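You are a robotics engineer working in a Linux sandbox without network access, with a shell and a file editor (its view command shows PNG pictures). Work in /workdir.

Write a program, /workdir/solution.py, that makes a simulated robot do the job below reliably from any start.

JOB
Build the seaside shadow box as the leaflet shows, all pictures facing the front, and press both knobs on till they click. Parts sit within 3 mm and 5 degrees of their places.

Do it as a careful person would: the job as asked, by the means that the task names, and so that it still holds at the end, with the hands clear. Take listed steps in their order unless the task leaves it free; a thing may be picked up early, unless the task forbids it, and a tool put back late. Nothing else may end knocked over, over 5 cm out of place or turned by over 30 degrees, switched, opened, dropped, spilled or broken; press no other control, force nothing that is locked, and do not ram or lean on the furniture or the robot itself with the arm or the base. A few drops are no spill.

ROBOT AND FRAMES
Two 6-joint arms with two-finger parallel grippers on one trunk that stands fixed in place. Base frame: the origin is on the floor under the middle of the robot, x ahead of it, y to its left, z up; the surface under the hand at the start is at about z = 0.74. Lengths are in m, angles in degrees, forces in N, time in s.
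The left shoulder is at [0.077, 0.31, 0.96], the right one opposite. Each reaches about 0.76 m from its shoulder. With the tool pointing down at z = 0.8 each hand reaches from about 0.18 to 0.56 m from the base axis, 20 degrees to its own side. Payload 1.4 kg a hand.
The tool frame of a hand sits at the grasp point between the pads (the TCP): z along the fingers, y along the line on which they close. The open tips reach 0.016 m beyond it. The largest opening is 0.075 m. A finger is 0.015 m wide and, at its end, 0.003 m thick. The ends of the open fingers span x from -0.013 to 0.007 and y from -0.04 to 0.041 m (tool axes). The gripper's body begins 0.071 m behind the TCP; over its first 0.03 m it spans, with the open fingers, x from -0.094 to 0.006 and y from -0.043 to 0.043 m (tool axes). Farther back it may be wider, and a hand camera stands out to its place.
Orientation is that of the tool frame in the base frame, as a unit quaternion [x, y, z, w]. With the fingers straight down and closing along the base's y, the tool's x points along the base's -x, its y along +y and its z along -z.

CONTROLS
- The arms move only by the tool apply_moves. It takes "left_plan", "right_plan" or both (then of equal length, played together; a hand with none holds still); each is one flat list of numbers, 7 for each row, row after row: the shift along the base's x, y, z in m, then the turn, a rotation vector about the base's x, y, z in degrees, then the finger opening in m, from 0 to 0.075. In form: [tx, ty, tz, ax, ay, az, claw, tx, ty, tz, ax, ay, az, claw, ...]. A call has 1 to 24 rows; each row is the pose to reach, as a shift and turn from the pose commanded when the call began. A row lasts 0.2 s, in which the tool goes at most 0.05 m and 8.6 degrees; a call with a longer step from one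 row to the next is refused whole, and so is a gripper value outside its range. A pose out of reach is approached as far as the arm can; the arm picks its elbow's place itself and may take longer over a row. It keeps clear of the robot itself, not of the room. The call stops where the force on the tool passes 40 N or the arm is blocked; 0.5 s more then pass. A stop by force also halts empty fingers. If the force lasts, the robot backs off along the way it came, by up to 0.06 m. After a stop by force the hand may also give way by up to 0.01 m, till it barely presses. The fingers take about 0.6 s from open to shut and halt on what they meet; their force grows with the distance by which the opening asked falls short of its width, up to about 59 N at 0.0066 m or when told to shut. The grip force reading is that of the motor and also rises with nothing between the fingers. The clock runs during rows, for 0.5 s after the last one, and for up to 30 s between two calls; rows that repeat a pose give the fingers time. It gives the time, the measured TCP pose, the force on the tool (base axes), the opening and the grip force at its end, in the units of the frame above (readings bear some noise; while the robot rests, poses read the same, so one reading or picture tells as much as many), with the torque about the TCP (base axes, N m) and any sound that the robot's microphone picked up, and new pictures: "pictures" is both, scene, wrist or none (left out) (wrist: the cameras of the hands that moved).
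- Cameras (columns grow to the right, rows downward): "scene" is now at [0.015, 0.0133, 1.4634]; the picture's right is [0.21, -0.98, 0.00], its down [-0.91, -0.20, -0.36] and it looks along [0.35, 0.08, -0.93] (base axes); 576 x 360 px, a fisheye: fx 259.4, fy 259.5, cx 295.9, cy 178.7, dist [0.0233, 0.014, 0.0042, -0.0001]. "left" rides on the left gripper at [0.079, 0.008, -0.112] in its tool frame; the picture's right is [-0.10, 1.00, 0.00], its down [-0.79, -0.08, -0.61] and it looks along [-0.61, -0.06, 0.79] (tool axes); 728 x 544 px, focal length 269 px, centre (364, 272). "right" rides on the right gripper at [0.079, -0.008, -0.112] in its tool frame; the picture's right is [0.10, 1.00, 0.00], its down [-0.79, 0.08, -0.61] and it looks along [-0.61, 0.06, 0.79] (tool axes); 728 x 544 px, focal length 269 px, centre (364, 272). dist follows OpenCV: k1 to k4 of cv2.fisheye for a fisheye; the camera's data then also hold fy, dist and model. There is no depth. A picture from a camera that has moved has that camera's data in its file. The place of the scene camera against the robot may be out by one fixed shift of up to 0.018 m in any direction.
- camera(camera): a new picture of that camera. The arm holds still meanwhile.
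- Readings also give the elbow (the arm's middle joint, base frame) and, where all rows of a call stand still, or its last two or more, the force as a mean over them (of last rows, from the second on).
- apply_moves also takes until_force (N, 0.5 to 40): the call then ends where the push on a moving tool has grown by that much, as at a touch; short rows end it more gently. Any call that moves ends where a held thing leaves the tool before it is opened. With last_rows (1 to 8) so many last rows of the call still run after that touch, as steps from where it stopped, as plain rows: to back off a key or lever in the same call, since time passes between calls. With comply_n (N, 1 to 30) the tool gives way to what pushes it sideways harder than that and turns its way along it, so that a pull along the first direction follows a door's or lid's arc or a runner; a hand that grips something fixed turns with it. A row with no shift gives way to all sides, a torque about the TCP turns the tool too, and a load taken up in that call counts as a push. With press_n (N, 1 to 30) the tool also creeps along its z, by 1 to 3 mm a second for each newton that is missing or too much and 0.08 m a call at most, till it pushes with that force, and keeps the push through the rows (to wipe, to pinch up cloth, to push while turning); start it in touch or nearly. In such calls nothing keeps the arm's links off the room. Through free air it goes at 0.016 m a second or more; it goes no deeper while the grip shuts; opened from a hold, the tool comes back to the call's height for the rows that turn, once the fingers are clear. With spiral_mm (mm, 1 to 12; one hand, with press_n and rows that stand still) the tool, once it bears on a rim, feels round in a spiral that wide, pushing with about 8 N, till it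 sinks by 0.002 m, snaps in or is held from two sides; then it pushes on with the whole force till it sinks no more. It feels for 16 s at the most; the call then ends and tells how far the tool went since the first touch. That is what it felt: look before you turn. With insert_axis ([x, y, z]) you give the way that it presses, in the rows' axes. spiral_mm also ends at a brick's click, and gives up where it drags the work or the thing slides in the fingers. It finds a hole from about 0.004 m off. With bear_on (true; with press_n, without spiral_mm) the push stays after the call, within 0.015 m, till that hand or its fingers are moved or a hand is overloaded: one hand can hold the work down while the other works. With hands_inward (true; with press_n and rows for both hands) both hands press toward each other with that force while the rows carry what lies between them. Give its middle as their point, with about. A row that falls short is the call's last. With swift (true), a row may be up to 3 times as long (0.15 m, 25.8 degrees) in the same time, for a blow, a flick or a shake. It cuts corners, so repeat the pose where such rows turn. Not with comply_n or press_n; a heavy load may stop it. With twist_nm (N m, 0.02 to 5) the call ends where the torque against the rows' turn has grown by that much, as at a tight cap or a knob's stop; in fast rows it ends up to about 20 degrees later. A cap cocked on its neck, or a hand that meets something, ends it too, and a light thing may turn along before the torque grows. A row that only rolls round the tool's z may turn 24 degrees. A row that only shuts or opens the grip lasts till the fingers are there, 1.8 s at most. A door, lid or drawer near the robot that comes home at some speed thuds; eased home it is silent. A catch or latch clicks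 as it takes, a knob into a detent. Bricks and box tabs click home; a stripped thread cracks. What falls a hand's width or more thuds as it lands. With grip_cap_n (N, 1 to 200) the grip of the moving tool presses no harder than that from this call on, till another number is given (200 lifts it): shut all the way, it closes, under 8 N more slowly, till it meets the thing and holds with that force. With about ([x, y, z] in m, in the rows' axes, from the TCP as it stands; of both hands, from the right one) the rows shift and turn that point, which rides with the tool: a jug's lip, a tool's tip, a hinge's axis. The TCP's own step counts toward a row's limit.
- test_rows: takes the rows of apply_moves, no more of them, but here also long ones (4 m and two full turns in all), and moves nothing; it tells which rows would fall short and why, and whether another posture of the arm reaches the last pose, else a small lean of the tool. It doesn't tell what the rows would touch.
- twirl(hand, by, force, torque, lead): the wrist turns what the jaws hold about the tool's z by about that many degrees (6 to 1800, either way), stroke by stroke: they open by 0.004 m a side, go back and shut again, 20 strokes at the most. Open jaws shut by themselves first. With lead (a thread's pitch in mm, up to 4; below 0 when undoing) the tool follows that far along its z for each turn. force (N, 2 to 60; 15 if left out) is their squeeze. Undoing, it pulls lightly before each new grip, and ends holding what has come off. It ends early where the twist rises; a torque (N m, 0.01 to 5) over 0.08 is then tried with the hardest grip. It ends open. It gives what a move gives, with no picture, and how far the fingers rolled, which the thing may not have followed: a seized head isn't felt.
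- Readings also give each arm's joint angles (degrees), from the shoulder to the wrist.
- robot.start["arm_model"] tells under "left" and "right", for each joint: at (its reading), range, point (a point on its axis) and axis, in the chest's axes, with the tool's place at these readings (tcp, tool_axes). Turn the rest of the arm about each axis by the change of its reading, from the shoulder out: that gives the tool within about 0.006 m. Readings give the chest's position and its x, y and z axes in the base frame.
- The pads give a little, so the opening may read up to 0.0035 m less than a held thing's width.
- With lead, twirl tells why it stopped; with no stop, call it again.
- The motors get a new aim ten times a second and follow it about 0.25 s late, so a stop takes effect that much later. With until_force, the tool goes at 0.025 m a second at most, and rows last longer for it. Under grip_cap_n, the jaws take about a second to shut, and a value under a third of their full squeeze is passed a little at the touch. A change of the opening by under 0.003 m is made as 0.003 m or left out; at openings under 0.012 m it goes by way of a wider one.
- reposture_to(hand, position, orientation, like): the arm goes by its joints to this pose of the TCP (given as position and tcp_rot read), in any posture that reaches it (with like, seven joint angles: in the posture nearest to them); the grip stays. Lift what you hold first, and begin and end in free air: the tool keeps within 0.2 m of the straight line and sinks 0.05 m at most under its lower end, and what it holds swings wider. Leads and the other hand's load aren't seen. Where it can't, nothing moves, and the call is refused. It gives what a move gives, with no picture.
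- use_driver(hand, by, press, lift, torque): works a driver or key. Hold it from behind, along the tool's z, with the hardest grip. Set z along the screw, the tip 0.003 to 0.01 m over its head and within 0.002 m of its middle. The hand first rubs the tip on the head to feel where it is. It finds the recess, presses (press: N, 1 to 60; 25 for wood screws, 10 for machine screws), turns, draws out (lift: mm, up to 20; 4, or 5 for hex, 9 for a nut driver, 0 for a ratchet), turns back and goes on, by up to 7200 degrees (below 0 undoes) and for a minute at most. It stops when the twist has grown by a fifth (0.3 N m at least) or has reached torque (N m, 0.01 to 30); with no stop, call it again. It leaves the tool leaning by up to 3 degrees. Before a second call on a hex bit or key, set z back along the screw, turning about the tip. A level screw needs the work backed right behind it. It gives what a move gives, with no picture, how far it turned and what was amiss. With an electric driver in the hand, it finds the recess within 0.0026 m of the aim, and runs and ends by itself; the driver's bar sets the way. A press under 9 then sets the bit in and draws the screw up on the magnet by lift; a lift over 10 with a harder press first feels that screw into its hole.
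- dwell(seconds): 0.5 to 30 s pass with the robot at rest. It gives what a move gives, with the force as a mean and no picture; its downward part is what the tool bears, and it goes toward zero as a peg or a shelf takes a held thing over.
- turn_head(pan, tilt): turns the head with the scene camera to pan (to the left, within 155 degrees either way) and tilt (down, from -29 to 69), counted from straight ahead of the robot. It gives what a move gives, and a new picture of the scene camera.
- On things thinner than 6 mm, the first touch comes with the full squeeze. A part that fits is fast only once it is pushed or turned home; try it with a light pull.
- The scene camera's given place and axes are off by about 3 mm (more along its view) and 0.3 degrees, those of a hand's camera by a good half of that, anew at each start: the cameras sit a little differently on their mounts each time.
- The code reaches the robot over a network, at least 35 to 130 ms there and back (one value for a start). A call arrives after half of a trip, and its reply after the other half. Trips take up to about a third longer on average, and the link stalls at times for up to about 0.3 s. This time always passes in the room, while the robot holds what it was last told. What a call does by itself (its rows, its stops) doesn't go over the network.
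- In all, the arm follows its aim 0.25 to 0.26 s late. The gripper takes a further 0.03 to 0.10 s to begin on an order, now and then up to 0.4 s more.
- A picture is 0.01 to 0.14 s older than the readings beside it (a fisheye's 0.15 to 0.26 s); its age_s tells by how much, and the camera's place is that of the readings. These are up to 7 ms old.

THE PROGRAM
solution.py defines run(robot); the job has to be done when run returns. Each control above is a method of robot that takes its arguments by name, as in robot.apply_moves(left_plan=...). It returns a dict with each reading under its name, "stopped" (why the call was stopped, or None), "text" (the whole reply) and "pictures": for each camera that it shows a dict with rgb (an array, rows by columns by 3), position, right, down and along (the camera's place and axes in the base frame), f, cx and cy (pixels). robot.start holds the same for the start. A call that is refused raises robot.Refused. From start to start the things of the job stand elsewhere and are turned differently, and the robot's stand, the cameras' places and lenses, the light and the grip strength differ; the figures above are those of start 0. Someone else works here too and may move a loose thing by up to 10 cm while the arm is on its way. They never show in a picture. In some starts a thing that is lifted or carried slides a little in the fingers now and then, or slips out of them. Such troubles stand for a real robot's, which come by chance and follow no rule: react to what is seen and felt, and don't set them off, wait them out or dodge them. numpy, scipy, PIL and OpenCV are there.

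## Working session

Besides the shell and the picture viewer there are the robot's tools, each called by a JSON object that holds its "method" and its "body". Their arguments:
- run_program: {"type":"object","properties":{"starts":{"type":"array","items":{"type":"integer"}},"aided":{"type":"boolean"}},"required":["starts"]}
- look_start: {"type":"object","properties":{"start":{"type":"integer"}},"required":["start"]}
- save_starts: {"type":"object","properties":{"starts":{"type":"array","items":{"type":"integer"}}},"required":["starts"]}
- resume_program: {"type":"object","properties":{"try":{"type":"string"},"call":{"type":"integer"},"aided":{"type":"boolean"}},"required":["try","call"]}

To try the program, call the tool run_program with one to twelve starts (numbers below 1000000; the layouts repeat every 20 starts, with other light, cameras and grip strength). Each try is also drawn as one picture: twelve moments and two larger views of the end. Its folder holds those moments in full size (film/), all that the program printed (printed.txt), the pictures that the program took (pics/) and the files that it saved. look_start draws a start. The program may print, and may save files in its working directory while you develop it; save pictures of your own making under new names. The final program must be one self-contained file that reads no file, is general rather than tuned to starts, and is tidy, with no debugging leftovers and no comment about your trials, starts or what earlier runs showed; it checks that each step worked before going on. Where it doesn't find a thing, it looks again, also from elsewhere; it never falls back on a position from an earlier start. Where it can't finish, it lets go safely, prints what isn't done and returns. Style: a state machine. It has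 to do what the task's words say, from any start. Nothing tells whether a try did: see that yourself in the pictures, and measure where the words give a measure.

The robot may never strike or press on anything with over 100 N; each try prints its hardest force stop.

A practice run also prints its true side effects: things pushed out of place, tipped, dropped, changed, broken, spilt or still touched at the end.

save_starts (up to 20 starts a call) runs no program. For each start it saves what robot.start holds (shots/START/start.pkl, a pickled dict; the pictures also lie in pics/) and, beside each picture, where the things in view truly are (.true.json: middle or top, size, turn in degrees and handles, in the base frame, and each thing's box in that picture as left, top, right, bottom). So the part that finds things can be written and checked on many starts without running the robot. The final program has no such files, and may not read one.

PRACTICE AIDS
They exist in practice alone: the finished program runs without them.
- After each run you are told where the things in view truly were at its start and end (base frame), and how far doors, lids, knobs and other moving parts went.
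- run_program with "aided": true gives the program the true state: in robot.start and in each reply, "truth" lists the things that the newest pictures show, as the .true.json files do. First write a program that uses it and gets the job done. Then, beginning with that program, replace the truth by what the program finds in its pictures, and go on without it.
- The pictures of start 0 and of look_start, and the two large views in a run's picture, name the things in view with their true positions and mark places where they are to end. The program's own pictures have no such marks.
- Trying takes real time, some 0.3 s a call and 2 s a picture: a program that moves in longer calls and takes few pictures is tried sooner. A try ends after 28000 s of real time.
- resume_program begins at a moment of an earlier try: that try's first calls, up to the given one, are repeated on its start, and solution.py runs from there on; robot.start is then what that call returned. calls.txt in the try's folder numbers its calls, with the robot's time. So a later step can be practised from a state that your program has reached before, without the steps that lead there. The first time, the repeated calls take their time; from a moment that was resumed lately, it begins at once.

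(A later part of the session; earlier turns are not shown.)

```bash
cd /workdir && cat src/80_job.py; cat dev/dbg.py dev/mock.py
```

```text
# ---------------------------------------------------------------------------
# The job, as a state machine: each state does one step and returns the next
# ---------------------------------------------------------------------------
class Lost(Trouble):
    """A thing is not where it was thought to be."""


class Job:
    def __init__(self, robot):
        self.robot, self.belief = robot, Belief()
        self.arms = {side: Arm(robot, self.belief, side) for side in ("left", "right")}
        self.head = self.belief.add(Thing("head camera", None, None, np.eye(4)), sigmas(10, 0.3))
        self.kit = Kit(self.belief)
        self.plan = Planner(self.kit, self.arms)
        self.todo, self.gaze, self.troubles = list(self.kit.parts), None, 0
        self.grip = self.lift = self.seat = self.hover = self.goal = self.mover = None

    def run(self):
        state = self.survey
        while state is not None:
            try:
                state = state()
            except Trouble as trouble:
                print(f"Trouble: {trouble}")
                self.troubles += 1
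                state = self.recover if self.troubles < 12 else None

    # --- Looking -----------------------------------------------------------

    def look(self, arm, *main):
        """Takes a picture with a hand's camera and fits the belief to it. Gives the view and each thing's Match."""
        shot = self.robot.camera(camera=arm.side)["pictures"][arm.side]
        arm.joints.read(camera_pose(shot) @ inverse(arm.mount))
        view = View(self.belief, hand_picture(shot), arm.camera, self.hands)
        return view, self.study(view, main)

    def hands(self):
        return [item for arm in self.arms.values() for item in arm.items()]

    def find_fingers(self, arm, view):
        """Fits the camera's place on the hand to the outline of the open fingers."""
        arm.tool.mesh = arm.fingers()
        close_up = View(self.belief, view.picture, arm.camera, lambda: arm.items()[2:])
        return close_up.study([arm.tool], self.kit.things(), doubt=3)[arm.tool].seen

    def study(self, view, main):
        rest = [thing for thing in self.kit.things() if thing not in main and thing is not self.kit.leaflet]
        return view.study([*main, *rest], [self.kit.leaflet])

    def sight(self, arm, thing, *also):
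        """Looks at a thing, and searches the picture for it if it is not where it was."""
        view, matches = self.look(arm, thing, *also)
        if not matches[thing].seen:
            if not self.kit.seek(view, thing, thing.pose()[:3, 3], 0.12):
                raise Lost(f"the {thing.name} is not in sight")
            matches = self.study(view, (thing, *also))
        return view, matches

    def overview(self, pan=0, tilt=58):
        """The scene camera's view, with both arms out of its way."""
        for arm in self.arms.values():
            self.park(arm)
        picture, place = overhead_picture(self.robot.turn_head(pan=pan, tilt=tilt)["pictures"]["scene"])
        if self.gaze != (pan, tilt):
            self.gaze = pan, tilt
            self.belief.put(self.head, None, place, sigmas(10, 0.3))
        return View(self.belief, picture, self.head)

    # --- Moving ------------------------------------------------------------

    def load(self, arm):
        return next((part for part in self.kit.parts if part.parent is arm.tool), None)

    def travel(self, arm, goal, opening=None):
        part = self.load(arm)
        probes = with_load(part, part.local) if part else hand_probes(max(arm.opening, opening or 0))
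        path = arm.route(goal, self.plan.obstacles(arm, [part]), probes)
        if path is None:
            raise Trouble(f"no clear way for the {arm.side} hand")
        arm.drive(path, opening=opening, rest=2)

    def park(self, arm):
        outward = 1 if arm.side == "left" else -1
        goal = shift(0.186, 0.48 * outward, 0.99) @ turn("z", 55 * outward) @ DOWN
        if gap(arm.pose(), goal)[0] > 0.04:
            self.travel(arm, goal)

    def make_way(self, arm):
        for other in self.arms.values():
            if other is not arm:
                self.park(other)

    def watch(self, arm, point, distance, elevation, azimuths=None):
        """Brings a hand's camera to where it sees a point."""
        for goal in itertools.islice(self.plan.viewpoints(arm, point, distance, elevation, azimuths), 6):
            if arm.route(goal, self.plan.obstacles(arm), hand_probes(arm.opening)):
                self.travel(arm, goal)
                return True
        return False

    def take_hold(self, arm, anchor, thing, grip, lift, thickness):
        """Closes the hand on a thing at a grip in its frame. Gives False if the thing has moved away meanwhile."""
        self.make_way(arm)
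        aimed = thing.pose() @ grip
        self.travel(arm, shift(z=lift) @ aimed, thickness + PICK_GAP)
        self.sight(arm, anchor, *[thing] * (thing is not anchor))
        if np.greater(gap(thing.pose() @ grip, aimed), (0.012, 8)).any():
            return False
        arm.settle(shift(z=lift) @ thing.pose() @ grip, PINCH, sigmas((3, 2, 6), 1.5), 3)
        arm.glide([shift(z=0.002) @ thing.pose() @ grip], pace=0.006)
        aimed = thing.pose() @ grip
        self.sight(arm, anchor, *[thing] * (thing is not anchor))
        if np.greater(gap(thing.pose() @ grip, aimed), (0.006, 6)).any():
            arm.rise(lift)
            return False
        arm.settle(thing.pose() @ grip, PINCH, sigmas((1.5, 0.5, 1.5), (0.8, 1.5, 0.5)))
        arm.jaws(0.0)
        if not thickness - 3.6 * MM < arm.width < thickness + 1.5 * MM:
            width = arm.width
            arm.jaws(thickness + PICK_GAP)
            arm.rise(lift)
            raise Trouble(f"the fingers closed to {width / MM:.1f} mm on the {thing.name}")
        return True

    # --- States ------------------------------------------------------------

    def survey(self):
        """Finds everything with the scene camera, turning the head if something stays hidden."""
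        kit, (left, right) = self.kit, self.kit.boards.values()
        for gaze in ((0, 58), (15, 62), (-15, 62), (0, 48)):
            view = self.overview(*gaze)
            for board, y in ((left, 0.25), (right, -0.33)):
                if board not in kit.found:
                    kit.seek(view, board, np.array([0.41, y, TABLE_Z]), 0.2)
            if left in kit.found and right in kit.found:
                middle, tray = (left.pose()[:3, 3] + right.pose()[:3, 3]) / 2, right.pose()[:3, 3]
                places = {kit.box: middle, kit.leaflet: middle + (0.2, 0, 0), kit.lid: tray, **dict.fromkeys(kit.knobs, tray)}
                if all([thing in kit.found or kit.seek(view, thing, place, 0.3 if thing in kit.knobs else 0.17)
                        for thing, place in places.items()]):
                    return self.calibrate
        raise Trouble("not all of the kit is in sight")

    def calibrate(self):
        """Each hand looks at the box and at its board, which tells how its joints are off."""
        self.plan.homes = {board: board.pose() for board in self.kit.boards.values()}
        for arm in reversed(self.arms.values()):
            self.make_way(arm)
            for thing in (self.kit.boards[arm.side], self.kit.box):
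                self.watch(arm, thing.pose()[:3, 3] + (0, 0, 0.03), 0.32, 65)
                self.find_fingers(arm, self.sight(arm, thing)[0])
        self.plan.homes = {board: board.pose() for board in self.kit.boards.values()}
        return self.choose

    def choose(self):
        """Decides whether the next part can be taken, or the box or its board has to be moved first."""
        if not self.todo:
            return self.finish
        part = self.todo[0]
        options = self.plan.pick_options(part)
        costs = [option[0] for option in options]
        if np.isinf(min(costs)):
            if part.parent is not part.board or part.board is None:
                raise Trouble(f"the {part.name} cannot be reached")
            self.mover = part.board
            self.goal = self.plan.board_goal(part.board, [other for other in self.todo if other.parent is part.board])
            return self.drag
        choice = self.plan.grip_for(part, options)
        if choice is None:
            self.mover, self.goal = self.kit.box, self.plan.box_goal(self.todo, costs)
            if self.goal is None:
                raise Trouble(f"there is no place for the box at which the {part.name} goes in")
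            return self.drag
        self.grip, self.lift = choice
        return self.pick

    def drag(self):
        """Slides the box or a board over the table toward its goal."""
        thing, belief = self.mover, self.belief
        for part in (self.kit.lid, *self.kit.knobs):
            if part.parent is None and thing is not self.kit.box and np.abs(apply(inverse(thing.pose()), part.pose()[:3, 3])[:2]).max() < 0.14:
                belief.attach(part, thing)
        haul = self.plan.haul(thing, self.plan.track(thing, self.goal))
        if haul is None:
            raise Trouble(f"the {thing.name} cannot be gripped")
        arm, grip, thickness, count = haul
        if self.take_hold(arm, thing, thing, grip, 0.035, thickness):
            track, held = self.plan.track(thing, self.goal)[:count], inverse(thing.pose()) @ arm.pose()
            arm.glide([shift(z=-2 * MM) @ T @ held for T in track], pace=0.008, rest=2, free=False)
            lag = blend(np.eye(4), track[-1] @ inverse(levelled(arm.pose() @ inverse(held))), 0.8)
            if arm.solve(lag @ track[-1] @ held)[1] > 1:
                arm.glide([shift(z=-2 * MM) @ lag @ track[-1] @ held], pace=0.004, rest=2, free=False)
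            arm.relax()
            belief.put(thing, None, levelled(arm.pose() @ inverse(held)), flat(6, 4))
            arm.jaws(thickness + PICK_GAP)
            arm.rise(0.035)
            self.sight(arm, thing)
        return self.choose

    def pick(self):
        """Takes the next part and lifts it clear."""
        part, belief = self.todo[0], self.belief
        arm, standing = self.arms[part.side], part.board is not None and part.parent is part.board
        if not self.take_hold(arm, part.board if standing else part, part, self.grip, self.lift, part.thickness):
            return self.choose
        belief.attach(part, arm.tool)
        pinch = inverse(part.local) @ shift(*PINCH)
        belief.loosen(part, sigmas((0.3, 3, 0.3), (3, 0.5, 3)), pinch)
        ideal = inverse(self.grip)
        rows = np.zeros((6, len(belief.spread)))
        rows[:, part.span] = adjoint(inverse(pinch))
        surprise = step_of(shift(*-PINCH) @ ideal @ inverse(part.local) @ shift(*PINCH))
        belief.tell(rows[1::2], surprise[1::2], sigmas(0.15, (1.0, 0, 0.2))[1::2] if part not in self.kit.knobs else sigmas(0.15, (2.0, 0, 3))[1::2])
        arm.rise(part.depth + 0.010, pace=0.004)
        if standing:
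            belief.loosen(part.board, flat(1, 0.5))
        self.check_load(arm, part.board if standing else part)
        return self.carry

    def check_load(self, arm, thing):
        part = self.load(arm)
        if arm.width < part.thickness - 3.6 * MM:
            raise Trouble(f"the {part.name} slipped out of the fingers")
        self.sight(arm, thing, *[part] * (thing is not part))

    def aim(self, part, height):
        """The tool's pose that holds the part that high above its seat."""
        return shift(z=height) @ self.kit.box.pose() @ self.seat @ inverse(part.local)

    def carry(self):
        """Brings the part above its seat."""
        part, box = self.todo[0], self.kit.box
        arm = self.arms[part.side]
        cost, self.seat, self.hover = self.plan.seat_option(part, part.local)
        if np.isinf(cost):
            raise Trouble(f"the {part.name} cannot be brought to its seat")
        clear = (PIN_TOP + 14) * MM - self.seat[2, 3]
        heights = [z for z in np.arange(self.hover, clear, 0.005) if arm.solve(self.aim(part, z))[1] > 4]
        self.hover = max(heights, default=self.hover)
        aimed = self.aim(part, self.hover + 0.004)
        self.travel(arm, aimed)
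        self.check_load(arm, box)
        if np.greater(gap(self.aim(part, self.hover + 0.004), aimed), (0.012, 6)).any():
            return self.carry
        return self.insert

    def insert(self):
        """Lines the part up just above its socket, grooves or pins, and lowers it home."""
        part, box = self.todo[0], self.kit.box
        arm, near, foot = self.arms[part.side], part.entry + 0.004, part.local[:3, 3]
        arm.settle(self.aim(part, self.hover), foot, sigmas((2, 2, 6), 1.5), 3)
        for _ in range(6):
            arm.glide([self.aim(part, near + 0.002)], pace=0.006)
            for _ in range(3):
                arm.settle(self.aim(part, near), foot, 2 * part.fit, 4)
                aimed = self.aim(part, near)
                self.check_load(arm, box)
                if gap(aimed, self.aim(part, near))[0] < 1.5 * MM:
                    break
            arm.settle(self.aim(part, near - MM), foot, part.fit)
            if self.lower(arm, part):
                return self.press if part in self.kit.knobs else self.release
            arm.glide([self.aim(part, near + 0.004)], pace=0.005)
        raise Trouble(f"the {part.name} does not go in")

    def height(self, part):
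        return (part.pose() - self.kit.box.pose() @ self.seat)[2, 3]

    def lower(self, arm, part):
        """Lowers the part step by step, keeping it in line. Tells whether it got down to its seat."""
        stalls = 0
        while stalls < 3 and self.height(part) > 0.5 * MM:
            height = self.height(part)
            drop = 0.015 if 0.02 < height < part.entry - 0.008 else 0.005 + 0.002 * stalls
            arm.step_to(self.aim(part, height - drop), part.local[:3, 3], part.fit * (1, 1, 0.5, 1, 1, 1), free=False)
            stalls = stalls + 1 if height - self.height(part) < 1.2 * MM else 0
            if stalls and height < 0.002:
                break
        self.belief.loosen(self.kit.box, flat(1, 0.5))
        self.belief.loosen(part, sigmas((0.3, 0.1, 0.3), (0.7, 0.7, 0.2)), inverse(part.local) @ shift(*PINCH))
        self.check_load(arm, self.kit.box)
        return self.height(part) < 0.003

    def press(self):
        """Presses a knob on until it clicks."""
        part = self.todo[0]
        arm = self.arms[part.side]
        for newtons in (8, 16, 24, 32):
            arm.push(newtons, part.local[:3, 3])
            if "click" in arm.reply["text"]:
                break
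        arm.push(1, part.local[:3, 3])
        return self.release

    def release(self):
        """Lets go, draws back, and checks that the part sits in its place."""
        part, box = self.todo[0], self.kit.box
        arm = self.arms[part.side]
        arm.jaws(part.thickness + RELEASE_GAP)
        self.belief.put(part, box, self.seat, sigmas(1.0, 1.5))
        self.belief.loosen(box, flat(1, 0.5))
        arm.rise(max(self.lift, self.hover if part.entry < 0.02 else 0), pace=0.006)
        matches = self.sight(arm, box, part)[1]
        distance, angle = gap(part.local, self.seat)
        if matches[part].missing or distance > 3 * MM or angle > 5:
            raise Trouble(f"the {part.name} does not sit in its place")
        self.belief.put(part, box, self.seat, IN_SLOT)
        self.todo.pop(0)
        return self.choose

    def finish(self):
        for arm in self.arms.values():
            self.park(arm)

    def recover(self):
        return None


def run(robot):
    Job(robot).run()


# ---- development logging (not part of the final program) ----
import pickle, time, traceback
np.set_printoptions(precision=1, suppress=True, linewidth=200)
LOG = open("log.txt", "w"); SNAPS = []; CALLS = [0]; TRUTH = {}; T0 = time.time(); STATES = []
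def log(*a):
    LOG.write("%4d %4.0f " % (CALLS[0], time.time() - T0) + " ".join(str(x) for x in a) + "\n"); LOG.flush()
def f3(v, k=1000, n=1): return "(" + " ".join("%.*f" % (n, x * k) for x in v) + ")"
def f6(s): return f3(s[:3]) + f3(np.degrees(s[3:]), 1)
TNAME = {"box": "shadow box frame", "surf": "surf cutout", "beach huts": "beach hut cutout", "boat": "boat cutout", "wave": "wave cutout", "pier": "pier cutout", "lighthouse": "lighthouse cutout", "big wheel": "big wheel cutout", "left side panel": "striped side panel", "right side panel": "striped side panel", "sky": "sky panel", "pane": "clear pane", "front knob": "corner knob", "back knob": "corner knob"}
def vs_truth(thing):
    c = [t for t in TRUTH.get("now", []) if t["name"] == TNAME.get(thing.name, thing.name)]
    if not c: return ""
    k = thing.mesh.packed().corners; p = apply(thing.pose(), (k.min(0) + k.max(0)) / 2)
    t = min(c, key=lambda t: np.linalg.norm(p - t["centre"]))
    return "err" + f3(p - t["centre"], 1000, 0) + " y%.1f t%.0f/%d" % (wrap(heading(thing.pose()) - t["yaw"], 180), tilt(thing.pose()), t["tilt"])
class Spy:
    def __init__(s, robot): s.r = robot; s.start = robot.start; s.Refused = robot.Refused
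    def __getattr__(s, name):
        f = getattr(s.r, name)
        def call(**k):
            rep = f(**k); CALLS[0] += 1
            if rep.get("pictures") and "truth" in rep: TRUTH["now"] = rep["truth"]
            extra = [l for l in rep.get("text", "").split("\n") if not l.startswith(("left_", "right_", "time", "chest", "head", "left joints", "right joints", "stops so", "taken"))]
            if any(extra): log("   TEXT", extra)
            if rep.get("pictures"): TRUTH["shot"] = {c: {k: v for k, v in p.items() if k != "rgb"} for c, p in rep["pictures"].items()}
            return rep
        return call
def snapshot(job):
    b = job.belief; idx = {id(t): i for i, t in enumerate(b.things)}
    return dict(spread=b.spread.copy(), things=[{k: (idx.get(id(v)) if k == "parent" else v) for k, v in vars(t).items() if k in ("parent", "local", "offsets", "reading", "angles", "places", "slopes")} for t in b.things],
                found=[idx[id(t)] for t in job.kit.found], todo=[idx[id(t)] for t in job.todo], homes={idx[id(t)]: v for t, v in job.plan.homes.items()},
                arms={s: {k: v for k, v in vars(a).items() if k in ("mount", "command", "opening", "width", "sag", "friction")} for s, a in job.arms.items()},
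                job={k: v for k, v in vars(job).items() if isinstance(v, (int, float, tuple, np.ndarray, str)) or v is None}, mover=idx.get(id(job.mover)), call=CALLS[0])
def unsnap(job, s):
    b = job.belief; b.spread = s["spread"].copy()
    for t, v in zip(b.things, s["things"]):
        vars(t).update(v); t.parent = None if v["parent"] is None else b.things[v["parent"]]
    job.kit.found[:] = [b.things[i] for i in s["found"]]; job.todo = [b.things[i] for i in s["todo"]]
    job.plan.homes = {b.things[i]: v for i, v in s["homes"].items()}
    for k, a in job.arms.items(): vars(a).update(s["arms"][k])
    vars(job).update(s["job"]); job.mover = None if s["mover"] is None else b.things[s["mover"]]
def wrap_method(cls, name, after=None, before=None):
    f = getattr(cls, name)
    def g(self, *a, **k):
        c = before(self, *a, **k) if before else None
        r = f(self, *a, **k)
        if after: after(self, r, c, *a, **k)
        return r
    g.__name__ = name; setattr(cls, name, g)
JOB = []
def pre_study(job, view, main):
    s = snapshot(job); s.update(shot=TRUTH.get("shot"), main=[t.name for t in main], truth=TRUTH.get("now")); SNAPS.append(s)
    return [inverse(view.camera.parent.pose()) @ t.pose() if view.camera.parent else t.pose() for t in main], [view.doubt(t) for t in main]
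def post_study(job, m, c, view, main):
    rel = [inverse(view.camera.parent.pose()) @ t.pose() if view.camera.parent else t.pose() for t in main]
    log("  look#%d" % (len(SNAPS) - 1), " | ".join("%s %d:%.2f d%.1f %s %s" % (t.name, m[t].count, m[t].share, d, f6(step_of(inverse(a) @ b)), vs_truth(t)) for t, a, b, d in zip(main, c[0], rel, c[1])),
        "BAD:" + ",".join("%s %d:%.2f" % (t.name, x.count, x.share) for t, x in m.items() if x.missing and t not in main) if any(x.missing for t, x in m.items() if t not in main) else "")
wrap_method(Job, "study", post_study, pre_study)
wrap_method(Kit, "seek", lambda s, r, c, view, thing, *a: log("  seek", thing.name, r, f3(thing.pose()[:3, 3], 1, 3), "%.0f" % heading(thing.pose()), vs_truth(thing)))
def post_settle(a, r, c, goal, point, *x, **k): log("  settle", CALLS[0] - c[0], c[1], "->", f6(a.error(goal, point)[0]))
wrap_method(Arm, "settle", post_settle, lambda a, goal, point, *x, **k: (CALLS[0], f6(a.error(goal, point)[0])))
def forces(a): return "F" + f3(a.reply.get(a.side + "_mean force", a.reply[a.side + "_contact_force"]), 1) + " T" + f3(a.reply[a.side + "_wrist_torque"], 1, 2)
wrap_method(Arm, "jaws", lambda a, r, c, *x, **k: log("  jaws %.1f" % (a.width * 1000), f6(step_of(inverse(c) @ a.pose())), forces(a)), lambda a, *x, **k: a.pose())
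wrap_method(Arm, "push", lambda a, r, c, n, *x: log("  push", n, f3(a.pose()[:3, 3] - c[:3, 3]), "h%.1f" % (JOB[0].height(JOB[0].todo[0]) * 1000), forces(a)), lambda a, *x, **k: a.pose())
wrap_method(Arm, "glide", lambda a, r, c, poses, **k: log("  glide", f6(a.error(poses[-1], (0, 0, 0))[0]), "w%.1f" % (a.width * 1000), forces(a)))
def post_step(a, r, c, *x, **k):
    j = JOB[0]
    if k.get("free") is False and j.load(a) and j.seat is not None:
        p = j.load(a); log("   down", f6(step_of(inverse(j.kit.box.pose() @ j.seat) @ p.pose())), forces(a))
wrap_method(Arm, "step_to", post_step)
DRIVES = []
wrap_method(Arm, "drive", lambda a, r, c, path, **k: DRIVES.append(dict(side=a.side, start=c[0], goal=path[-1], n=len(path), end=a.joints.angles, cmd=a.chain.solve(a.command)[0], sag=c[1], friction=c[2], free=k.get("free", True))), lambda a, *x, **k: (a.joints.angles, a.sag, a.friction))
wrap_method(Job, "find_fingers", lambda j, r, c, a, v: log("  fingers", r, f6(step_of(inverse(a.mount) @ a.camera.local))))
wrap_method(Job, "travel", lambda j, r, c, a, goal, *x: log("  travel", a.side, f3(goal[:3, 3], 1, 3), f6(a.error(goal, (0, 0, 0))[0]), "q", f3(a.joints.angles, 1, 0), "off", f3(a.joints.offsets, 1), "w%.1f" % (a.width * 1000)))
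wrap_method(Job, "lower", lambda j, r, c, a, p: log("  lower", r, f6(step_of(inverse(j.kit.box.pose() @ j.seat) @ p.pose()))))
def pre_state(name):
    def f(j):
        s = snapshot(j); s["state"] = name; STATES.append(s); p = j.todo[0] if j.todo else None; x = ""
        if name == "pick": x = "x%.0f lean%.0f yaw%.0f" % (apply(j.grip, PINCH)[0] * 1000, np.degrees(np.arcsin(j.grip[2, 0])), heading(j.grip))
        if name == "drag": x = "%s %s %.0f -> %s %.0f" % (j.mover.name, f3(j.mover.pose()[:2, 3], 1, 3), heading(j.mover.pose()), f3(j.goal[:2, 3], 1, 3), heading(j.goal))
        if name == "carry": x = "in hand " + f6(step_of(p.local @ j.grip))
        if name != "choose": log("STATE", name, p.name if p else "", x)
        if STOP_AT and (name, p.name if p else "") == STOP_AT: raise KeyboardInterrupt
    return f
STOP_AT = None; RESUME = None
for n in [n for n in "survey calibrate choose drag pick carry insert press release inspect tidy finish recover".split() if hasattr(Job, n)]:
    wrap_method(Job, n, None, pre_state(n))
_init = Trouble.__init__
def _t(self, *a): _init(self, *a); log("TROUBLE", *a)
Trouble.__init__ = _t
def run(robot):
    job = Job(Spy(robot)); JOB.append(job)
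    try:
        if RESUME:
            s = pickle.loads(__import__("base64").b64decode(RESUME)); unsnap(job, s); CALLS[0] = s["call"]
            job.survey = lambda: getattr(job, s["state"])
        job.run()
    except KeyboardInterrupt: pass
    except Exception: log(traceback.format_exc()); print(traceback.format_exc()[-600:])
    finally:
        log("END todo", [p.name for p in job.todo]); print("left:", len(job.todo), "real %.0f s" % (time.time() - T0))
        pickle.dump(dict(drives=DRIVES, looks=SNAPS, states=STATES, start={k: v for k, v in robot.start.items() if k != "pictures"}), open("snaps.pkl", "wb"))
"""Kinematic stand-in robot for catching plain errors: usage mock.py START"""
import sys,os;os.makedirs('/tmp/mock',exist_ok=True);os.chdir('/tmp/mock')
exec(open('/workdir/dev/pl.py').read().split("if __name__")[0])
exec(compile(open('/workdir/dev/dbg.py').read(),'dbg.py','exec'))
class Mock:
    Refused=RuntimeError
    def __init__(s,n):
        s.start=shot(n);s.kit,s.arms,_=setup(n);rng=np.random.default_rng(n);s.held={};s.rep=dict(s.start)
        for k,a in s.arms.items():
            a.note(s.start);a.joints.offsets=rng.normal(0,1,6)*[.3,.4,.4,2,2,3];a.joints.advance(np.zeros(6));a.cmd=a.joints.reading
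    def reply(s):
        r=dict(s.rep);r.update(stopped=None,text='',pictures={})
        for k,a in s.arms.items():
            q=a.joints.angles;r[k+'_position']=a.cmd[:3,3];r[k+'_tcp_rot']=Rotation.from_matrix(a.cmd[:3,:3]).as_quat();r[k+'_joint angles']=np.insert(q,2,0);r[k+'_width']=a.width
        return r
    def apply_moves(s,**k):
        for side,a in s.arms.items():
            if side+'_plan' not in k:continue
            P=np.reshape(k[side+'_plan'],(-1,7));assert len(P)<=24;d=np.diff(P,axis=0,prepend=P[:1]*0)
            assert np.linalg.norm(d[:,:3],axis=1).max()<0.05 and np.linalg.norm(d[:,3:6],axis=1).max()<8.6
            a.cmd=pose(a.cmd[:3,3]+P[-1,:3],rotation(np.radians(P[-1,3:6]))@a.cmd[:3,:3]);q,sp=a.chain.solve(a.cmd);a.joints.read(a.cmd)
            if sp<0:log('MOCK unreachable',sp)
            j=JOB[0];h=s.held.get(side)
            if P[-1,6]==0 and h is None:
                mover=STATES[-1]['state']=='drag';name=(j.mover if mover else j.todo[0]).name;t=[t for t in s.kit.things() if t.name==name][0]
                if 'knob' in name:t=min(s.kit.knobs,key=lambda t:gap(t.pose(),a.pose())[0])
                s.held[side]=(t,inverse(a.pose())@t.pose(),mover);a.width=a.opening_before-PICK_GAP
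            elif P[-1,6]>0:
                a.width=a.opening_before=P[-1,6]
                if h and not h[2]:h[0].parent=s.kit.box;h[0].local=j.seat
                s.held[side]=None
            elif h[2]:h[0].local=levelled(a.pose()@h[1])
            else:h[0].parent=a.tool;h[0].local=h[1]
        return s.reply()
    def draw(s,cam,lens,hands):
        im=render([t.item() for t in s.kit.things()]+hands,cam,lens)[0];return cv2.GaussianBlur(im,(0,0),0.5)
    def camera(s,camera):
        a=s.arms[camera];c=dict(s.start['pictures'][camera]);C=a.cmd@a.mount
        c.update(position=C[:3,3],right=C[:3,0],down=C[:3,1],along=C[:3,2]);c['rgb']=s.draw(a.camera.pose(),hand_picture(c).lens,[i for b in s.arms.values() for i in b.items()])
        return {'pictures':{camera:c},'text':''}
    def turn_head(s,pan,tilt):
        r=s.reply();c=dict(s.start['pictures']['scene']);P,C=overhead_picture(c);P.rgb=s.draw(shift(.005,-.008,.004)@C,P.lens,[]);globals()['overhead_picture']=lambda c:(Picture(P.rgb,P.lens),C)
        r['pictures']={'scene':c};return r
run(Mock(int(sys.argv[1])))
```

```bash
cd /workdir && cat dev/pl.py dev/lk.py dev/load.py dev/sh.py dev/pair.py; ls runs; head -c 9000 runs/013_start0/log.txt
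```

```text
exec(open('/workdir/dev/load.py').read())
class R: pass
def setup(s):
    rb=R();rb.start=shot(s);belief=Belief();arms={k:Arm(rb,belief,k) for k in('left','right')};kit=Kit(belief)
    T={}
    for t in truth(s):T.setdefault(t['name'],[]).append(t)
    def lp(t,z=0.74): return shift(t['centre'][0],t['centre'][1],z)@turn('z',t['yaw'])
    kit.box.local=lp(T['shadow box frame'][0])
    kit.boards['left'].local=lp(T['big wheel cutout'][0])@at(-15,-10);kit.boards['right'].local=lp(T['sky panel'][0])@at(30,-115)
    kit.lid.local=lp(T['top frame'][0],T['top frame'][0]['centre'][2]-0.014)
    for k,t in zip(kit.knobs,T['corner knob']):k.local=lp(t,0.747)
    b=kit.box.local;mid=(kit.boards['left'].local+kit.boards['right'].local)/2
    kit.leaflet.local=shift(max(mid[0,3]+0.18,b[0,3]+0.11),mid[1,3],0.74)@turn('z',-90)
    kit.unknown=[]
    pl=Planner(kit,arms);pl.homes={b:b.pose() for b in kit.boards.values()}
    for a,sg in zip(arms.values(),(1,-1)):
        g=shift(0.186,0.48*sg,0.99)@turn('z',55*sg)@DOWN;a.joints.read(g)
    return kit,arms,pl
def fmt(T): return '(%.2f,%.2f,%.0f)'%(T[0,3],T[1,3],heading(T))
def drag(pl,thing,goal):
    for k in range(4):
        tr=pl.track(thing,goal);h=pl.haul(thing,tr)
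        if not h: print(' NOHAUL',end='');return
        print(' [%s %s t%.0f n%d room%.0f]'%(thing.name[:3],h[0].side[0],h[2]*1000,h[3],pl.floor(thing).clearance(thing,tr).min()*1000),end='')
        thing.local=tr[h[3]-1]
        if h[3]==len(tr):break
    print('->'+fmt(thing.local),end='')
if __name__=='__main__':
  LOOK=len(sys.argv)>2
  for s in map(int,sys.argv[1].split(',')):
    t0=time.time();kit,arms,pl=setup(s);print('==',s,fmt(kit.box.local),end=' ')
    for i,part in enumerate(kit.parts):
        for it in range(4):
            o=pl.pick_options(part)
            if np.isinf(min(x[0] for x in o)):
                if part.board is None: print(' NOPICK',part.name);break
                g=pl.board_goal(part.board,[p for p in kit.parts[i:] if p.board is part.board]);print(' pull%.0f'%(gap(g,part.board.local)[0]*1000),end='')
                for p in (kit.lid,*kit.knobs):
                    if part.side=='right':kit.belief.attach(p,part.board)
                drag(pl,part.board,g);continue
            g=pl.grip_for(part,o)
            if g:break
            goal=pl.box_goal(kit.parts[i:],[x[0] for x in o])
            if goal is None: print(' NOGOAL',part.name,end='');break
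            drag(pl,kit.box,goal)
        if isinstance(g,tuple):
            G=g[0];c=pl.seat_option(part,inverse(G))
            print(' %s(%.0f,%.0f,h%.0f,c%.0f)'%(part.name[:3],apply(G,PINCH)[0]*1000,np.degrees(np.arcsin(G[2,0])),c[2]*1000,c[0]),end='')
            if part.thickness<0.005 and LOOK:
                a=arms[part.side];o=[x for x in arms.values() if x is not a][0];keep=a.joints.reading;part.parent,part.local=a.tool,inverse(G);a.width,a.opening=0.003,0
                seated=kit.box.pose()@c[1]@G;hv=max([z for z in np.arange(c[2],0.1325-c[1][2,3],0.005) if a.solve(shift(z=z)@seated)[1]>4],default=c[2])
                a.joints.read(shift(z=hv)@seated);t1=time.time();L=pl.lookouts(o,a,part,seated)
                if L:
                    moved=gap(L[0],o.pose())[0]>1e-4;o.joints.read(L[0]);v=o.camera.pose()[:3,3]-apply(part.pose(),(0,0,part.height/2));d=np.linalg.norm(v)
                    print('{%s f%.2f d%.2f n%d}'%('M' if moved else '',-v@part.pose()[:3,1]/d,d,len(L)),end='')
                else: print('{NOLOOK}',end='')
                a.joints.read(keep);a.width=a.opening=0.022
        else: print(' FAIL',part.name,end='')
        part.parent,part.local=kit.box,part.seat
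    print(' %.0fs'%(time.time()-t0))
"""usage: lk.py RUN LOOK[,LOOK..] [crop x0,y0,x1,y1] : picture beside overlay after refit"""
exec(open('/workdir/dev/load.py').read())
import json
from PIL import Image
_d=open('/workdir/dev/dbg.py').read()
exec(_d[_d.index('def f3'):_d.index('TNAME')]);exec(_d[_d.index('def unsnap'):_d.index('def wrap_method')])
class R0:
    def __init__(s,start): s.start=start
def open_run(run):
    d=glob.glob(f'/workdir/runs/*{run}')[-1];S=pickle.load(open(d+'/snaps.pkl','rb'))
    st=dict(S['start']);st['pictures']={c:json.load(open(f'{d}/pics/000_{c}.json')) for c in('left','right')}
    S['files']={}
    for f in glob.glob(d+'/pics/*.json'):
        if 'true' in f: continue
        c=json.load(open(f));S['files'][f[:-5]+'.png']=np.array(c['position'])
    return Job(R0(st)),S
def get_view(job,S,n):
    s=S['looks'][n];unsnap(job,s);side,c=list(s['shot'].items())[0]
    fs=sorted(f for f,p in S['files'].items() if f.endswith(side+'.png') and np.abs(p-c['position']).max()<2e-4) or [min((f for f in S['files'] if f.endswith(side+'.png')),key=lambda f:np.abs(S['files'][f]-c['position']).max())]
    c=dict(c,rgb=np.array(Image.open(fs[0]).convert('RGB')))
    main=[[t for t in job.belief.things if t.name==m][0] for m in s['main']]
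    if side=='scene': return View(job.belief,overhead_picture(c)[0],job.head),main
    return View(job.belief,hand_picture(c),job.arms[side].camera,job.hands),main
if __name__=='__main__':
    job,S=open_run(sys.argv[1]);rows=[]
    box=[int(x) for x in sys.argv[3].split(',')] if len(sys.argv)>3 else [200,130,530,420]
    for n in map(int,sys.argv[2].split(',')):
        v,main=get_view(job,S,n);m=job.study(v,main);print(n,[(t.name,m[t].count,round(m[t].share,2)) for t in main])
        k=min(3,760/(box[2]-box[0]));o=overlay(v.picture,v.camera.pose(),[t.item() for t in {*job.kit.things(),*main}]+v.screens(),k)
        raw=cv2.resize(v.picture.rgb,o.shape[1::-1],interpolation=cv2.INTER_CUBIC);sl=np.s_[int(box[1]*k):int(box[3]*k),int(box[0]*k):int(box[2]*k)]
        rows.append(np.hstack([raw[sl],o[sl]]))
    Image.fromarray(np.vstack(rows)).save('/workdir/v/a.png')
import sys,pickle,time,glob,os
sys.path.insert(0,'/workdir');sys.path.insert(0,'/workdir/dev')
for f in sorted(glob.glob('/workdir/src/*.py')): exec(compile(open(f).read(),f,'exec'))
from mont import mont,zoom
from truth import truth
np.set_printoptions(precision=2,suppress=True,linewidth=200)
def overlay(P,cam,items,s=1):
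    lens=P.lens.scaled(s);col,own,near=render(items,cam,lens,2)
    im=cv2.resize(P.rgb,(lens.width,lens.height),interpolation=cv2.INTER_CUBIC)
    e=cv2.Canny(col,30,60)>0;im[e]=(im[e]*0.35+np.array([0,255,0])*0.65).astype(np.uint8);return im
def shot(s): return pickle.load(open(f'/workdir/shots/{s}/start.pkl','rb'))
"""shares of things over logged looks, at true pose and displaced"""
exec(open('/workdir/dev/lk.py').read().split("if __name__")[0])
import collections
R=collections.defaultdict(list)
for run in sys.argv[1].split(','):
    job,S=open_run(run)
    for n in range(0,len(S['looks']),2):
        v,main=get_view(job,S,n)
        if v.camera is job.head: continue
        m=job.study(v,main);st=job.belief.state()
        for t in main:
            k='part' if t in job.kit.parts else 'big'
            if m[t].count<20: continue
            R[k].append(m[t].share)
            for name,d in(('up8',shift(z=.008)),('y6',shift(y=.006)),('far',shift(.03,.02,0))):
                job.belief.restore(st);t.local=t.local@d;job.belief.fade(t,0,sigmas(.5,.5));R[k+name].append(job.study(v,main)[t].share)
            job.belief.restore(st)
for k,v in R.items():print(k,len(v),np.percentile(v,[0,5,25,50,75,95,100]))
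"""usage: pair.py RUN:LOOK,... x0,y0,x1,y1 scale : raw crops side by side"""
exec(open('/workdir/dev/lk.py').read().split("if __name__")[0])
box=[int(x) for x in sys.argv[2].split(',')];k=float(sys.argv[3]);cols=[];C={}
for a in sys.argv[1].split(','):
    r,n=a.split(':')
    if r not in C:C[r]=open_run('013_start'+r if len(r)<3 else r)
    job,S=C[r];v,main=get_view(job,S,int(n))
    if len(sys.argv)>4:
        job.study(v,main);o=overlay(v.picture,v.camera.pose(),[t.item() for t in {*job.kit.things(),*main}]+v.screens(),k)
    else:o=cv2.resize(v.picture.rgb,None,fx=k,fy=k,interpolation=cv2.INTER_CUBIC)
    cols.append(o[int(box[1]*k):int(box[3]*k),int(box[0]*k):int(box[2]*k)])
Image.fromarray(np.hstack(cols)).save('/workdir/v/a.png')
002_start1
003_start0
004_start7
005_start2
006_start10
007_start0
008_start0
008_start1
008_start2
008_start3
008_start4
008_start5
008_start6
008_start7
008_start8
008_start9
009_start0
009_start1
009_start2
009_start3
010_start0
010_start2
011_start0
011_start2
012_start0
012_start1
012_start2
012_start3
013_start0
013_start1
013_start2
013_start3
013_start4
013_start5
013_start6
013_start7
014_start0
015_start7
016_start0
016_start3
017_start0
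   0    0 STATE survey surf 
   1    3   travel left (0.186 0.480 0.990) (-1.1 0.7 -1.8)(0.1 0.4 0.2) q (-55 -2 104 78 90 -0) off (0.0 0.0 0.0 0.0 0.0 0.0) w75.0
   3    7   travel right (0.186 -0.480 0.990) (0.8 2.9 -0.5)(0.7 -0.0 0.0) q (-55 -2 104 78 91 -0) off (0.0 0.0 0.0 0.0 0.0 0.0) w75.0
   4   11   seek cutout board True (0.379 0.251 0.740) -92 
   4   12   seek panel board True (0.380 -0.395 0.740) -91 err(-5 1 -1) y-0.2 t0/0
   4   13   seek box True (0.352 -0.113 0.740) 119 err(-5 4 -1) y-0.0 t0/0
   4   14   seek leaflet True (0.561 -0.139 0.740) -93 
   4   14   seek top frame True (0.300 -0.342 0.757) -39 err(-5 2 0) y-0.3 t7/8
   4   14   seek front knob True (0.460 -0.497 0.747) 0 err(-3 -0 -1) y13.0 t0/0
   4   14   seek back knob True (0.297 -0.482 0.747) 0 err(-4 -1 -0) y-65.0 t0/0
   4   14 STATE calibrate surf 
   5   19   travel right (0.340 -0.382 0.957) (1.9 -0.8 1.1)(-0.2 -0.5 -0.2) q (-17 8 101 65 90 5) off (0.0 0.0 0.0 0.0 0.0 0.0) w75.0
   6   21   look#0 panel board 500:1.00 d23.1 (-7.0 -10.4 -6.4)(-3.5 0.9 1.5) err(3 0 -1) y-0.2 t0/0 
   6   21   fingers True (-0.2 -0.2 -1.4)(0.2 0.1 0.1)
   7   24   travel right (0.325 -0.137 0.956) (-2.3 -0.2 -0.4)(-0.2 -0.5 -0.2) q (31 15 93 69 90 4) off (-0.5 -1.7 1.0 -2.5 0.3 1.0) w75.0
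   8   26   look#1 box 500:0.94 d3.1 (-8.3 2.8 1.8)(0.6 0.2 -0.0) err(9 1 -1) y-0.1 t0/0 
   8   26   fingers True (-0.2 0.0 -1.4)(0.3 0.1 0.1)
  10   31   travel right (0.186 -0.480 0.990) (-1.4 1.2 -1.3)(0.3 -0.1 -0.0) q (-55 -0 103 81 90 -2) off (-0.1 -1.3 0.7 -3.2 0.2 1.5) w75.0
  11   35   travel left (0.349 0.251 0.957) (1.9 0.0 2.5)(0.1 -0.4 -0.2) q (9 9 100 65 90 5) off (0.0 0.0 0.0 0.0 0.0 0.0) w75.0
  12   37   look#2 cutout board 500:1.00 d25.3 (15.3 -0.0 4.7)(2.1 -3.4 6.3) err(2 4 -1) y0.9 t0/0 
  12   37   fingers True (-0.6 1.1 2.3)(0.5 -0.0 0.0)
  14   42   travel left (0.315 -0.085 0.956) (1.9 -1.0 0.6)(0.3 0.9 0.1) q (62 47 43 79 99 -14) off (0.4 1.2 -1.2 1.4 2.5 -5.5) w75.0
  15   43   look#3 box 500:0.92 d3.2 (-4.9 11.1 0.5)(0.5 1.1 -0.0) err(3 5 -1) y0.6 t0/0 
  15   43   fingers True (-0.5 1.3 2.3)(0.6 -0.0 0.0)
  15   43 STATE pick surf x12 lean-15 yaw-0
  17   51   travel left (0.277 0.296 0.804) (-0.8 0.1 -0.6)(-0.4 0.7 0.1) q (2 2 145 31 103 96) off (-0.3 1.1 -1.0 1.8 2.7 -6.2) w21.5
  18   52   look#4 cutout board 500:1.00 d5.0 (-5.0 -4.1 1.0)(0.3 -0.2 0.2) err(-3 8 -1) y1.2 t0/0 | surf 340:0.97 d3.8 (-4.6 -4.3 0.4)(0.0 -0.2 0.2) err(-3 6 -1) y1.2 t0/0 
  19   53   settle 1 (3.7 2.9 -0.5)(-0.4 0.8 0.4) -> (0.5 -1.1 0.7)(0.1 0.2 -0.2)
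  20   55   glide (-0.9 0.2 -0.5)(0.0 -0.1 -0.2) w21.5 F(-0.3 -0.2 0.4) T(0.04 0.03 0.00)
  21   56   look#5 cutout board 500:0.96 d1.6 (-0.4 -0.4 -0.0)(0.1 -0.1 -0.1) err(-3 8 -1) y1.2 t0/0 | surf 427:0.89 d1.2 (-0.5 -0.3 -0.2)(-0.1 -0.1 -0.0) err(-4 7 -1) y1.2 t0/0 
  27   61   settle 6 (-0.3 -0.7 -3.0)(0.2 -0.1 -0.3) -> (-0.2 0.5 -0.2)(-0.2 -0.5 -0.1)
  28   63   jaws 3.2 (-0.2 -0.5 -0.2)(0.0 0.2 0.4) F(-1.2 -0.3 0.1) T(0.02 -0.06 0.07)
  29   65   glide (-0.0 0.3 0.1)(0.3 -0.0 -0.0) w3.2 F(-0.1 0.2 -1.4) T(0.01 -0.04 -0.02)
  30   67   look#6 cutout board 500:0.99 d2.9 (-0.4 0.0 0.8)(0.1 -0.1 -0.0) err(-4 8 -0) y1.2 t0/0 | surf 220:0.91 d1.3 (-0.2 -0.0 0.2)(-0.0 -0.0 0.1) err(-5 7 -0) y1.1 t0/0 
  30   67 STATE carry surf in hand (0.3 0.0 0.2)(-0.0 -0.6 -0.1)
  32   79   travel left (0.383 -0.080 0.904) (-1.6 -3.3 2.5)(0.7 -0.8 0.1) q (49 55 41 69 84 -5) off (-0.2 1.1 -1.1 2.1 2.6 -5.9) w3.2
  33   80   look#7 box 500:0.92 d3.9 (-2.9 3.9 0.8)(0.3 0.4 -0.2) err(2 6 -1) y0.8 t0/0 | surf 253:0.90 d0.7 (-0.0 0.1 -0.2)(0.3 0.1 -0.0) err(1 7 1) y0.8 t1/2 
  33   80 STATE insert surf 
  34   81   settle 1 (0.3 -5.0 -0.7)(0.5 -1.2 -0.1) -> (1.7 -1.4 3.8)(0.1 -0.5 0.0)
  35   86   glide (-3.2 -0.6 -3.6)(-0.0 0.6 0.2) w3.2 F(0.6 0.6 -0.2) T(0.01 0.03 0.01)
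  36   87   settle 1 (-3.5 -0.5 -5.8)(-0.0 0.6 0.2) -> (0.1 -0.8 -2.3)(0.2 -0.2 0.0)
  37   89   look#8 box 500:0.87 d2.6 (0.3 0.6 -0.2)(0.0 0.0 0.0) err(2 7 -1) y0.8 t0/0 | surf 263:0.93 d0.6 (-0.0 -0.0 -0.1)(-0.1 0.0 0.0) err(1 7 -0) y0.7 t0/1 
  39   91   settle 2 (-1.0 -0.8 -3.6)(0.0 -0.2 0.1) -> (0.1 0.2 0.4)(0.7 -0.3 0.2)
  40   92    down (-0.7 -0.7 9.6)(0.7 -0.2 -0.0) F(-1.4 1.7 0.5) T(0.02 0.00 0.03)
  41   93    down (-0.8 -0.6 9.1)(0.7 -0.2 -0.0) F(-1.9 2.3 1.7) T(-0.01 -0.06 0.03)
  42   95    down (-0.8 -0.5 8.6)(0.7 -0.2 -0.0) F(-2.8 2.3 3.5) T(-0.07 -0.05 0.03)
  43   96    down (-0.6 -0.3 8.3)(0.7 -0.3 0.4) F(-3.8 4.0 3.6) T(-0.08 -0.05 0.00)
  44   97   look#9 box 500:0.85 d3.0 (0.2 -0.5 -0.7)(-0.0 -0.0 0.1) err(2 7 -1) y0.8 t0/0 | surf 249:0.92 d1.0 (0.0 -0.1 -0.1)(-0.2 -0.0 0.0) err(1 7 -0) y1.0 t1/2 
  44   97   lower False (-1.4 0.7 9.0)(0.5 -0.3 0.3)
  45   99   glide (1.8 0.5 5.3)(0.1 -0.3 -0.0) w3.2 F(4.6 -4.5 -1.3) T(0.02 0.03 -0.02)
  46  101   glide (2.0 -0.4 2.7)(0.1 -0.3 -0.1) w3.2 F(0.4 -0.6 -1.5) T(-0.03 0.02 0.00)
  47  102   settle 1 (2.1 -0.3 0.8)(0.1 -0.3 -0.1) -> (-0.1 -0.6 0.9)(0.2 0.2 -0.1)
  48  103   look#10 box 500:0.88 d1.1 (-0.4 0.1 0.6)(0.1 0.1 -0.0) err(2 7 -1) y0.8 t0/0 | surf 257:0.92 d0.8 (-0.1 0.0 -0.1)(0.0 0.0 -0.0) err(1 7 1) y0.8 t0/1 
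  50  106   settle 2 (-1.1 -0.4 0.4)(0.1 0.1 -0.1) -> (-0.1 -0.3 0.6)(0.5 0.2 0.0)
  51  108    down (-1.5 -0.5 9.6)(0.5 0.3 -0.0) F(-3.1 2.3 1.3) T(-0.06 -0.05 -0.01)
  52  109    down (-0.5 -0.6 8.5)(0.5 -0.1 0.0) F(-4.1 4.4 1.7) T(-0.03 -0.01 0.01)
  53  111    down (-0.7 -0.6 8.5)(0.6 -0.0 0.1) F(-2.2 2.0 1.9) T(-0.05 -0.01 0.00)
  54  112    down (-0.6 -0.5 8.2)(0.6 -0.0 0.1) F(-1.6 3.2 2.7) T(-0.04 -0.07 -0.03)
  55  113   look#11 box 500:0.83 d2.9 (0.1 -0.8 -0.3)(-0.0 -0.1 0.0) err(2 7 -1) y0.7 t0/0 | surf 250:0.92 d1.1 (-0.0 -0.0 -0.1)(-0.1 0.0 0.0) err(2 8 -1) y0.8 t1/1 
  55  113   lower False (-1.5 0.5 8.6)(0.5 -0.0 0.1)
  56  115   glide (4.0 1.3 5.3)(0.2 -1.1 0.3) w3.2 F(-1.7 3.0 -1.0) T(-0.07 -0.03 0.03)
  57  117   glide (-0.7 -1.4 0.4)(0.1 -0.0 -0.1) w3.2 F(2.3 -2.1 -0.7) T(-0.04 -0.02 -0.01)
  58  118   settle 1 (-0.7 -1.4 -1.6)(0.1 -0.0 -0.1) -> (0.2 0.6 -0.1)(0.6 -0.0 0.0)
  59  119   look#12 box 500:0.92 d1.5 (-0.3 0.8 0.5)(0.0 0.1 -0.1) err(2 7 -1) y0.7 t0/0 | surf 259:0.89 d0.8 (-0.0 0.0 -0.1)(0.0 0.0 -0.0) err(2 7 0) y0.7 t1/1 
  67  128   settle 8 (-0.4 0.9 -0.8)(0.5 -0.2 -0.0) -> (-0.0 -0.3 -0.8)(0.7 -0.1 -0.1)
  68  129    down (-2.0 -1.1 9.8)(0.5 0.2 0.1) F(-2.1 2.0 0.9) T(-0.02 -0.02 -0.01)
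  69  131    down (-1.1 -0.8 8.9)(0.7 -0.4 0.1) F(-2.6 2.5 1.1) T(-0.04 -0.02 0.01)
  70  132    down (-0.2 -0.6 7.6)(0.6 -0.3 0.1) F(1.5 -1.8 2.2) T(0.00 -0.06 0.01)
  71  133    down (0.1 -0.4 7.2)(0.7 -0.5 0.1) F(-3.9 3.9 2.7) T(-0.02 -0.05 0.01)
  72  135    down (0.2 -0.7 6.9)(0.7 -0.5 0.2) F(-3.1 1.9 3.6) T(-0.04 -0.05 -0.02)
  73  136    down (-0.1 -1.4 1.5)(0.7 0.3 -0.0) F(3.5 -2.8 2.6) T(0.01 -0.05 -0.04)
  74  137    down (0.2 -0.3 0.7)(0.8 0.1 -0.1) F(-3.4 3.8 2.4) T(-0.07 -0.09 0.02)
  75  138   look#13 box 500:0.81 d3.4 (0.2 0.2 -0.6)(0.1 -0.0 0.0) err(1 7 -1) y0.7 t0/0 | surf 260:0.86 d1.1 (0.1 -0.0 -0.1)(-0.2 -0.2 -0.0) err(2 8 -1) y0.6 t1/1 
  75  138   lower True (-0.5 -0.1 1.4)(0.5 -0.2 -0.1)
  75  138 STATE release surf 
  76  139   jaws 13.2 (-1.9 0.6 3.5)(0.1 -0.8 -0.3) F(-1.6 1.9 1.2) T(0.00 -0.03 0.01)
  77  142   glide (-1.6 -0.7 -0.7)(0.0 0.5 0.0) w13.2 F(-2.6 3.8 -1.0) T(-0.01 -0.01 -0.04)
  78  143   look#14 box 500:0.94 d3.0 (-0.8 -0.3 0.3)(0.1 0.0 -0.0) err(1 7 -0) y0.6 t0/0 | surf 361:0.87 d2.9 (-1.0 -0.3 0.4)(-0.1 -0.3 -0.3) err(1 7 -1) y0.3 t0/0 
  78  145 STATE drag beach huts box (0.359 -0.111) 120 -> (0.360 -0.060) 45
  80  153   travel left (0.186 0.480 0.990) (-0.2 0.5 -2.9)(0.1 0.5 0.0) q (-55 -3 105 76 87 6) off (-0.3 1.1 -1.1 2.3 2.8 -6.1) w13.2
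  82  157   travel right (0.353 -0.206 0.878) (-1.5 0.7 -0.2)(-0.1 0.2 0.1) q (18 23 101 59 90 -12) off (0.9 -1.8 1.4 -3.1 0.0 1.5) w34.0
  83  158   look#15 box 500:0.96 d3.1 (-2.4 0.6 1.7)(0.6 -0.1 0.1) err(1 7 -0) y0.7 t0/0 
  83  158   settle 0 (-0.5 -1.9 1.9)(-0.0 0.7 0.1) -> (-0.5 -1.9 1.9)(-0.0 0.7 0.1)
  84  160   glide (1.0 -0.2 -0.2)(-0.1 0.1 0.2) w34.0 F(-3.4 -0.3 1.0) T(0.07 0.01 0.01)
  85  161   look#16 box 500:0.96 d1.3 (-1.7 0.1 0.7)(0.1 -0.0 -0.2) err(2 7 -0) y0.7 t0/0 
  89  164   settle 4 (1.1 -2.0 -1.5)(-0.0 0.3 -0.1) -> (-0.5 -0.4 0.1)(0.1 0.4 0.0)
  90  167   jaws 15.8 (0.2 -0.4 -0.1)(0.1 0.0 -0.1) F(-0.5 0.1 0.1) T(0.04 0.10 -0.03)
  92  178   glide (3.1 5.5 -4.2)(0.2 -1.5 -1.1) w15.8 F(-2.2 -1.4 1.7) T(0.10 -0.17 0.12)
  93  180   glide (7.7 8.3 -5.1)(0.9 -1.5 -1.8) w15.8 F(-6.0 -2.9 4.7) T(0.34 -0.51 0.05)
  95  182   jaws 33.8 (-0.6 0.4 0.0)(-0.1 -0.2 0.1) F(1.0 0.7 0.1) T(-0.01 0.02 0.03)
  96  183   glide (-0.3 2.3 1.1)(0.4 -0.1 -0.1) w33.8 F(1.1 1.0 -1.9) T(0.04 0.01 0.02)
  97  185   look#17 box 500:0.97 d9.5 (1.8 -0.9 0.1)(0.8 -0.2 0.7) err(2 7 -1) y0.9 t0/0 
  97  185 STATE pick beach huts x0 lean0 yaw180
  99  191   travel right (0.186 -0.480 0.990) (-2.8 2.1 0.6)(0.3 -0.3 -0.1) q (-57 1 102 81 90 -2) off (1.4 -1.6 1.4 -3.5 0.1 1.8) w33.8
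 101  195   travel left (0.27
```

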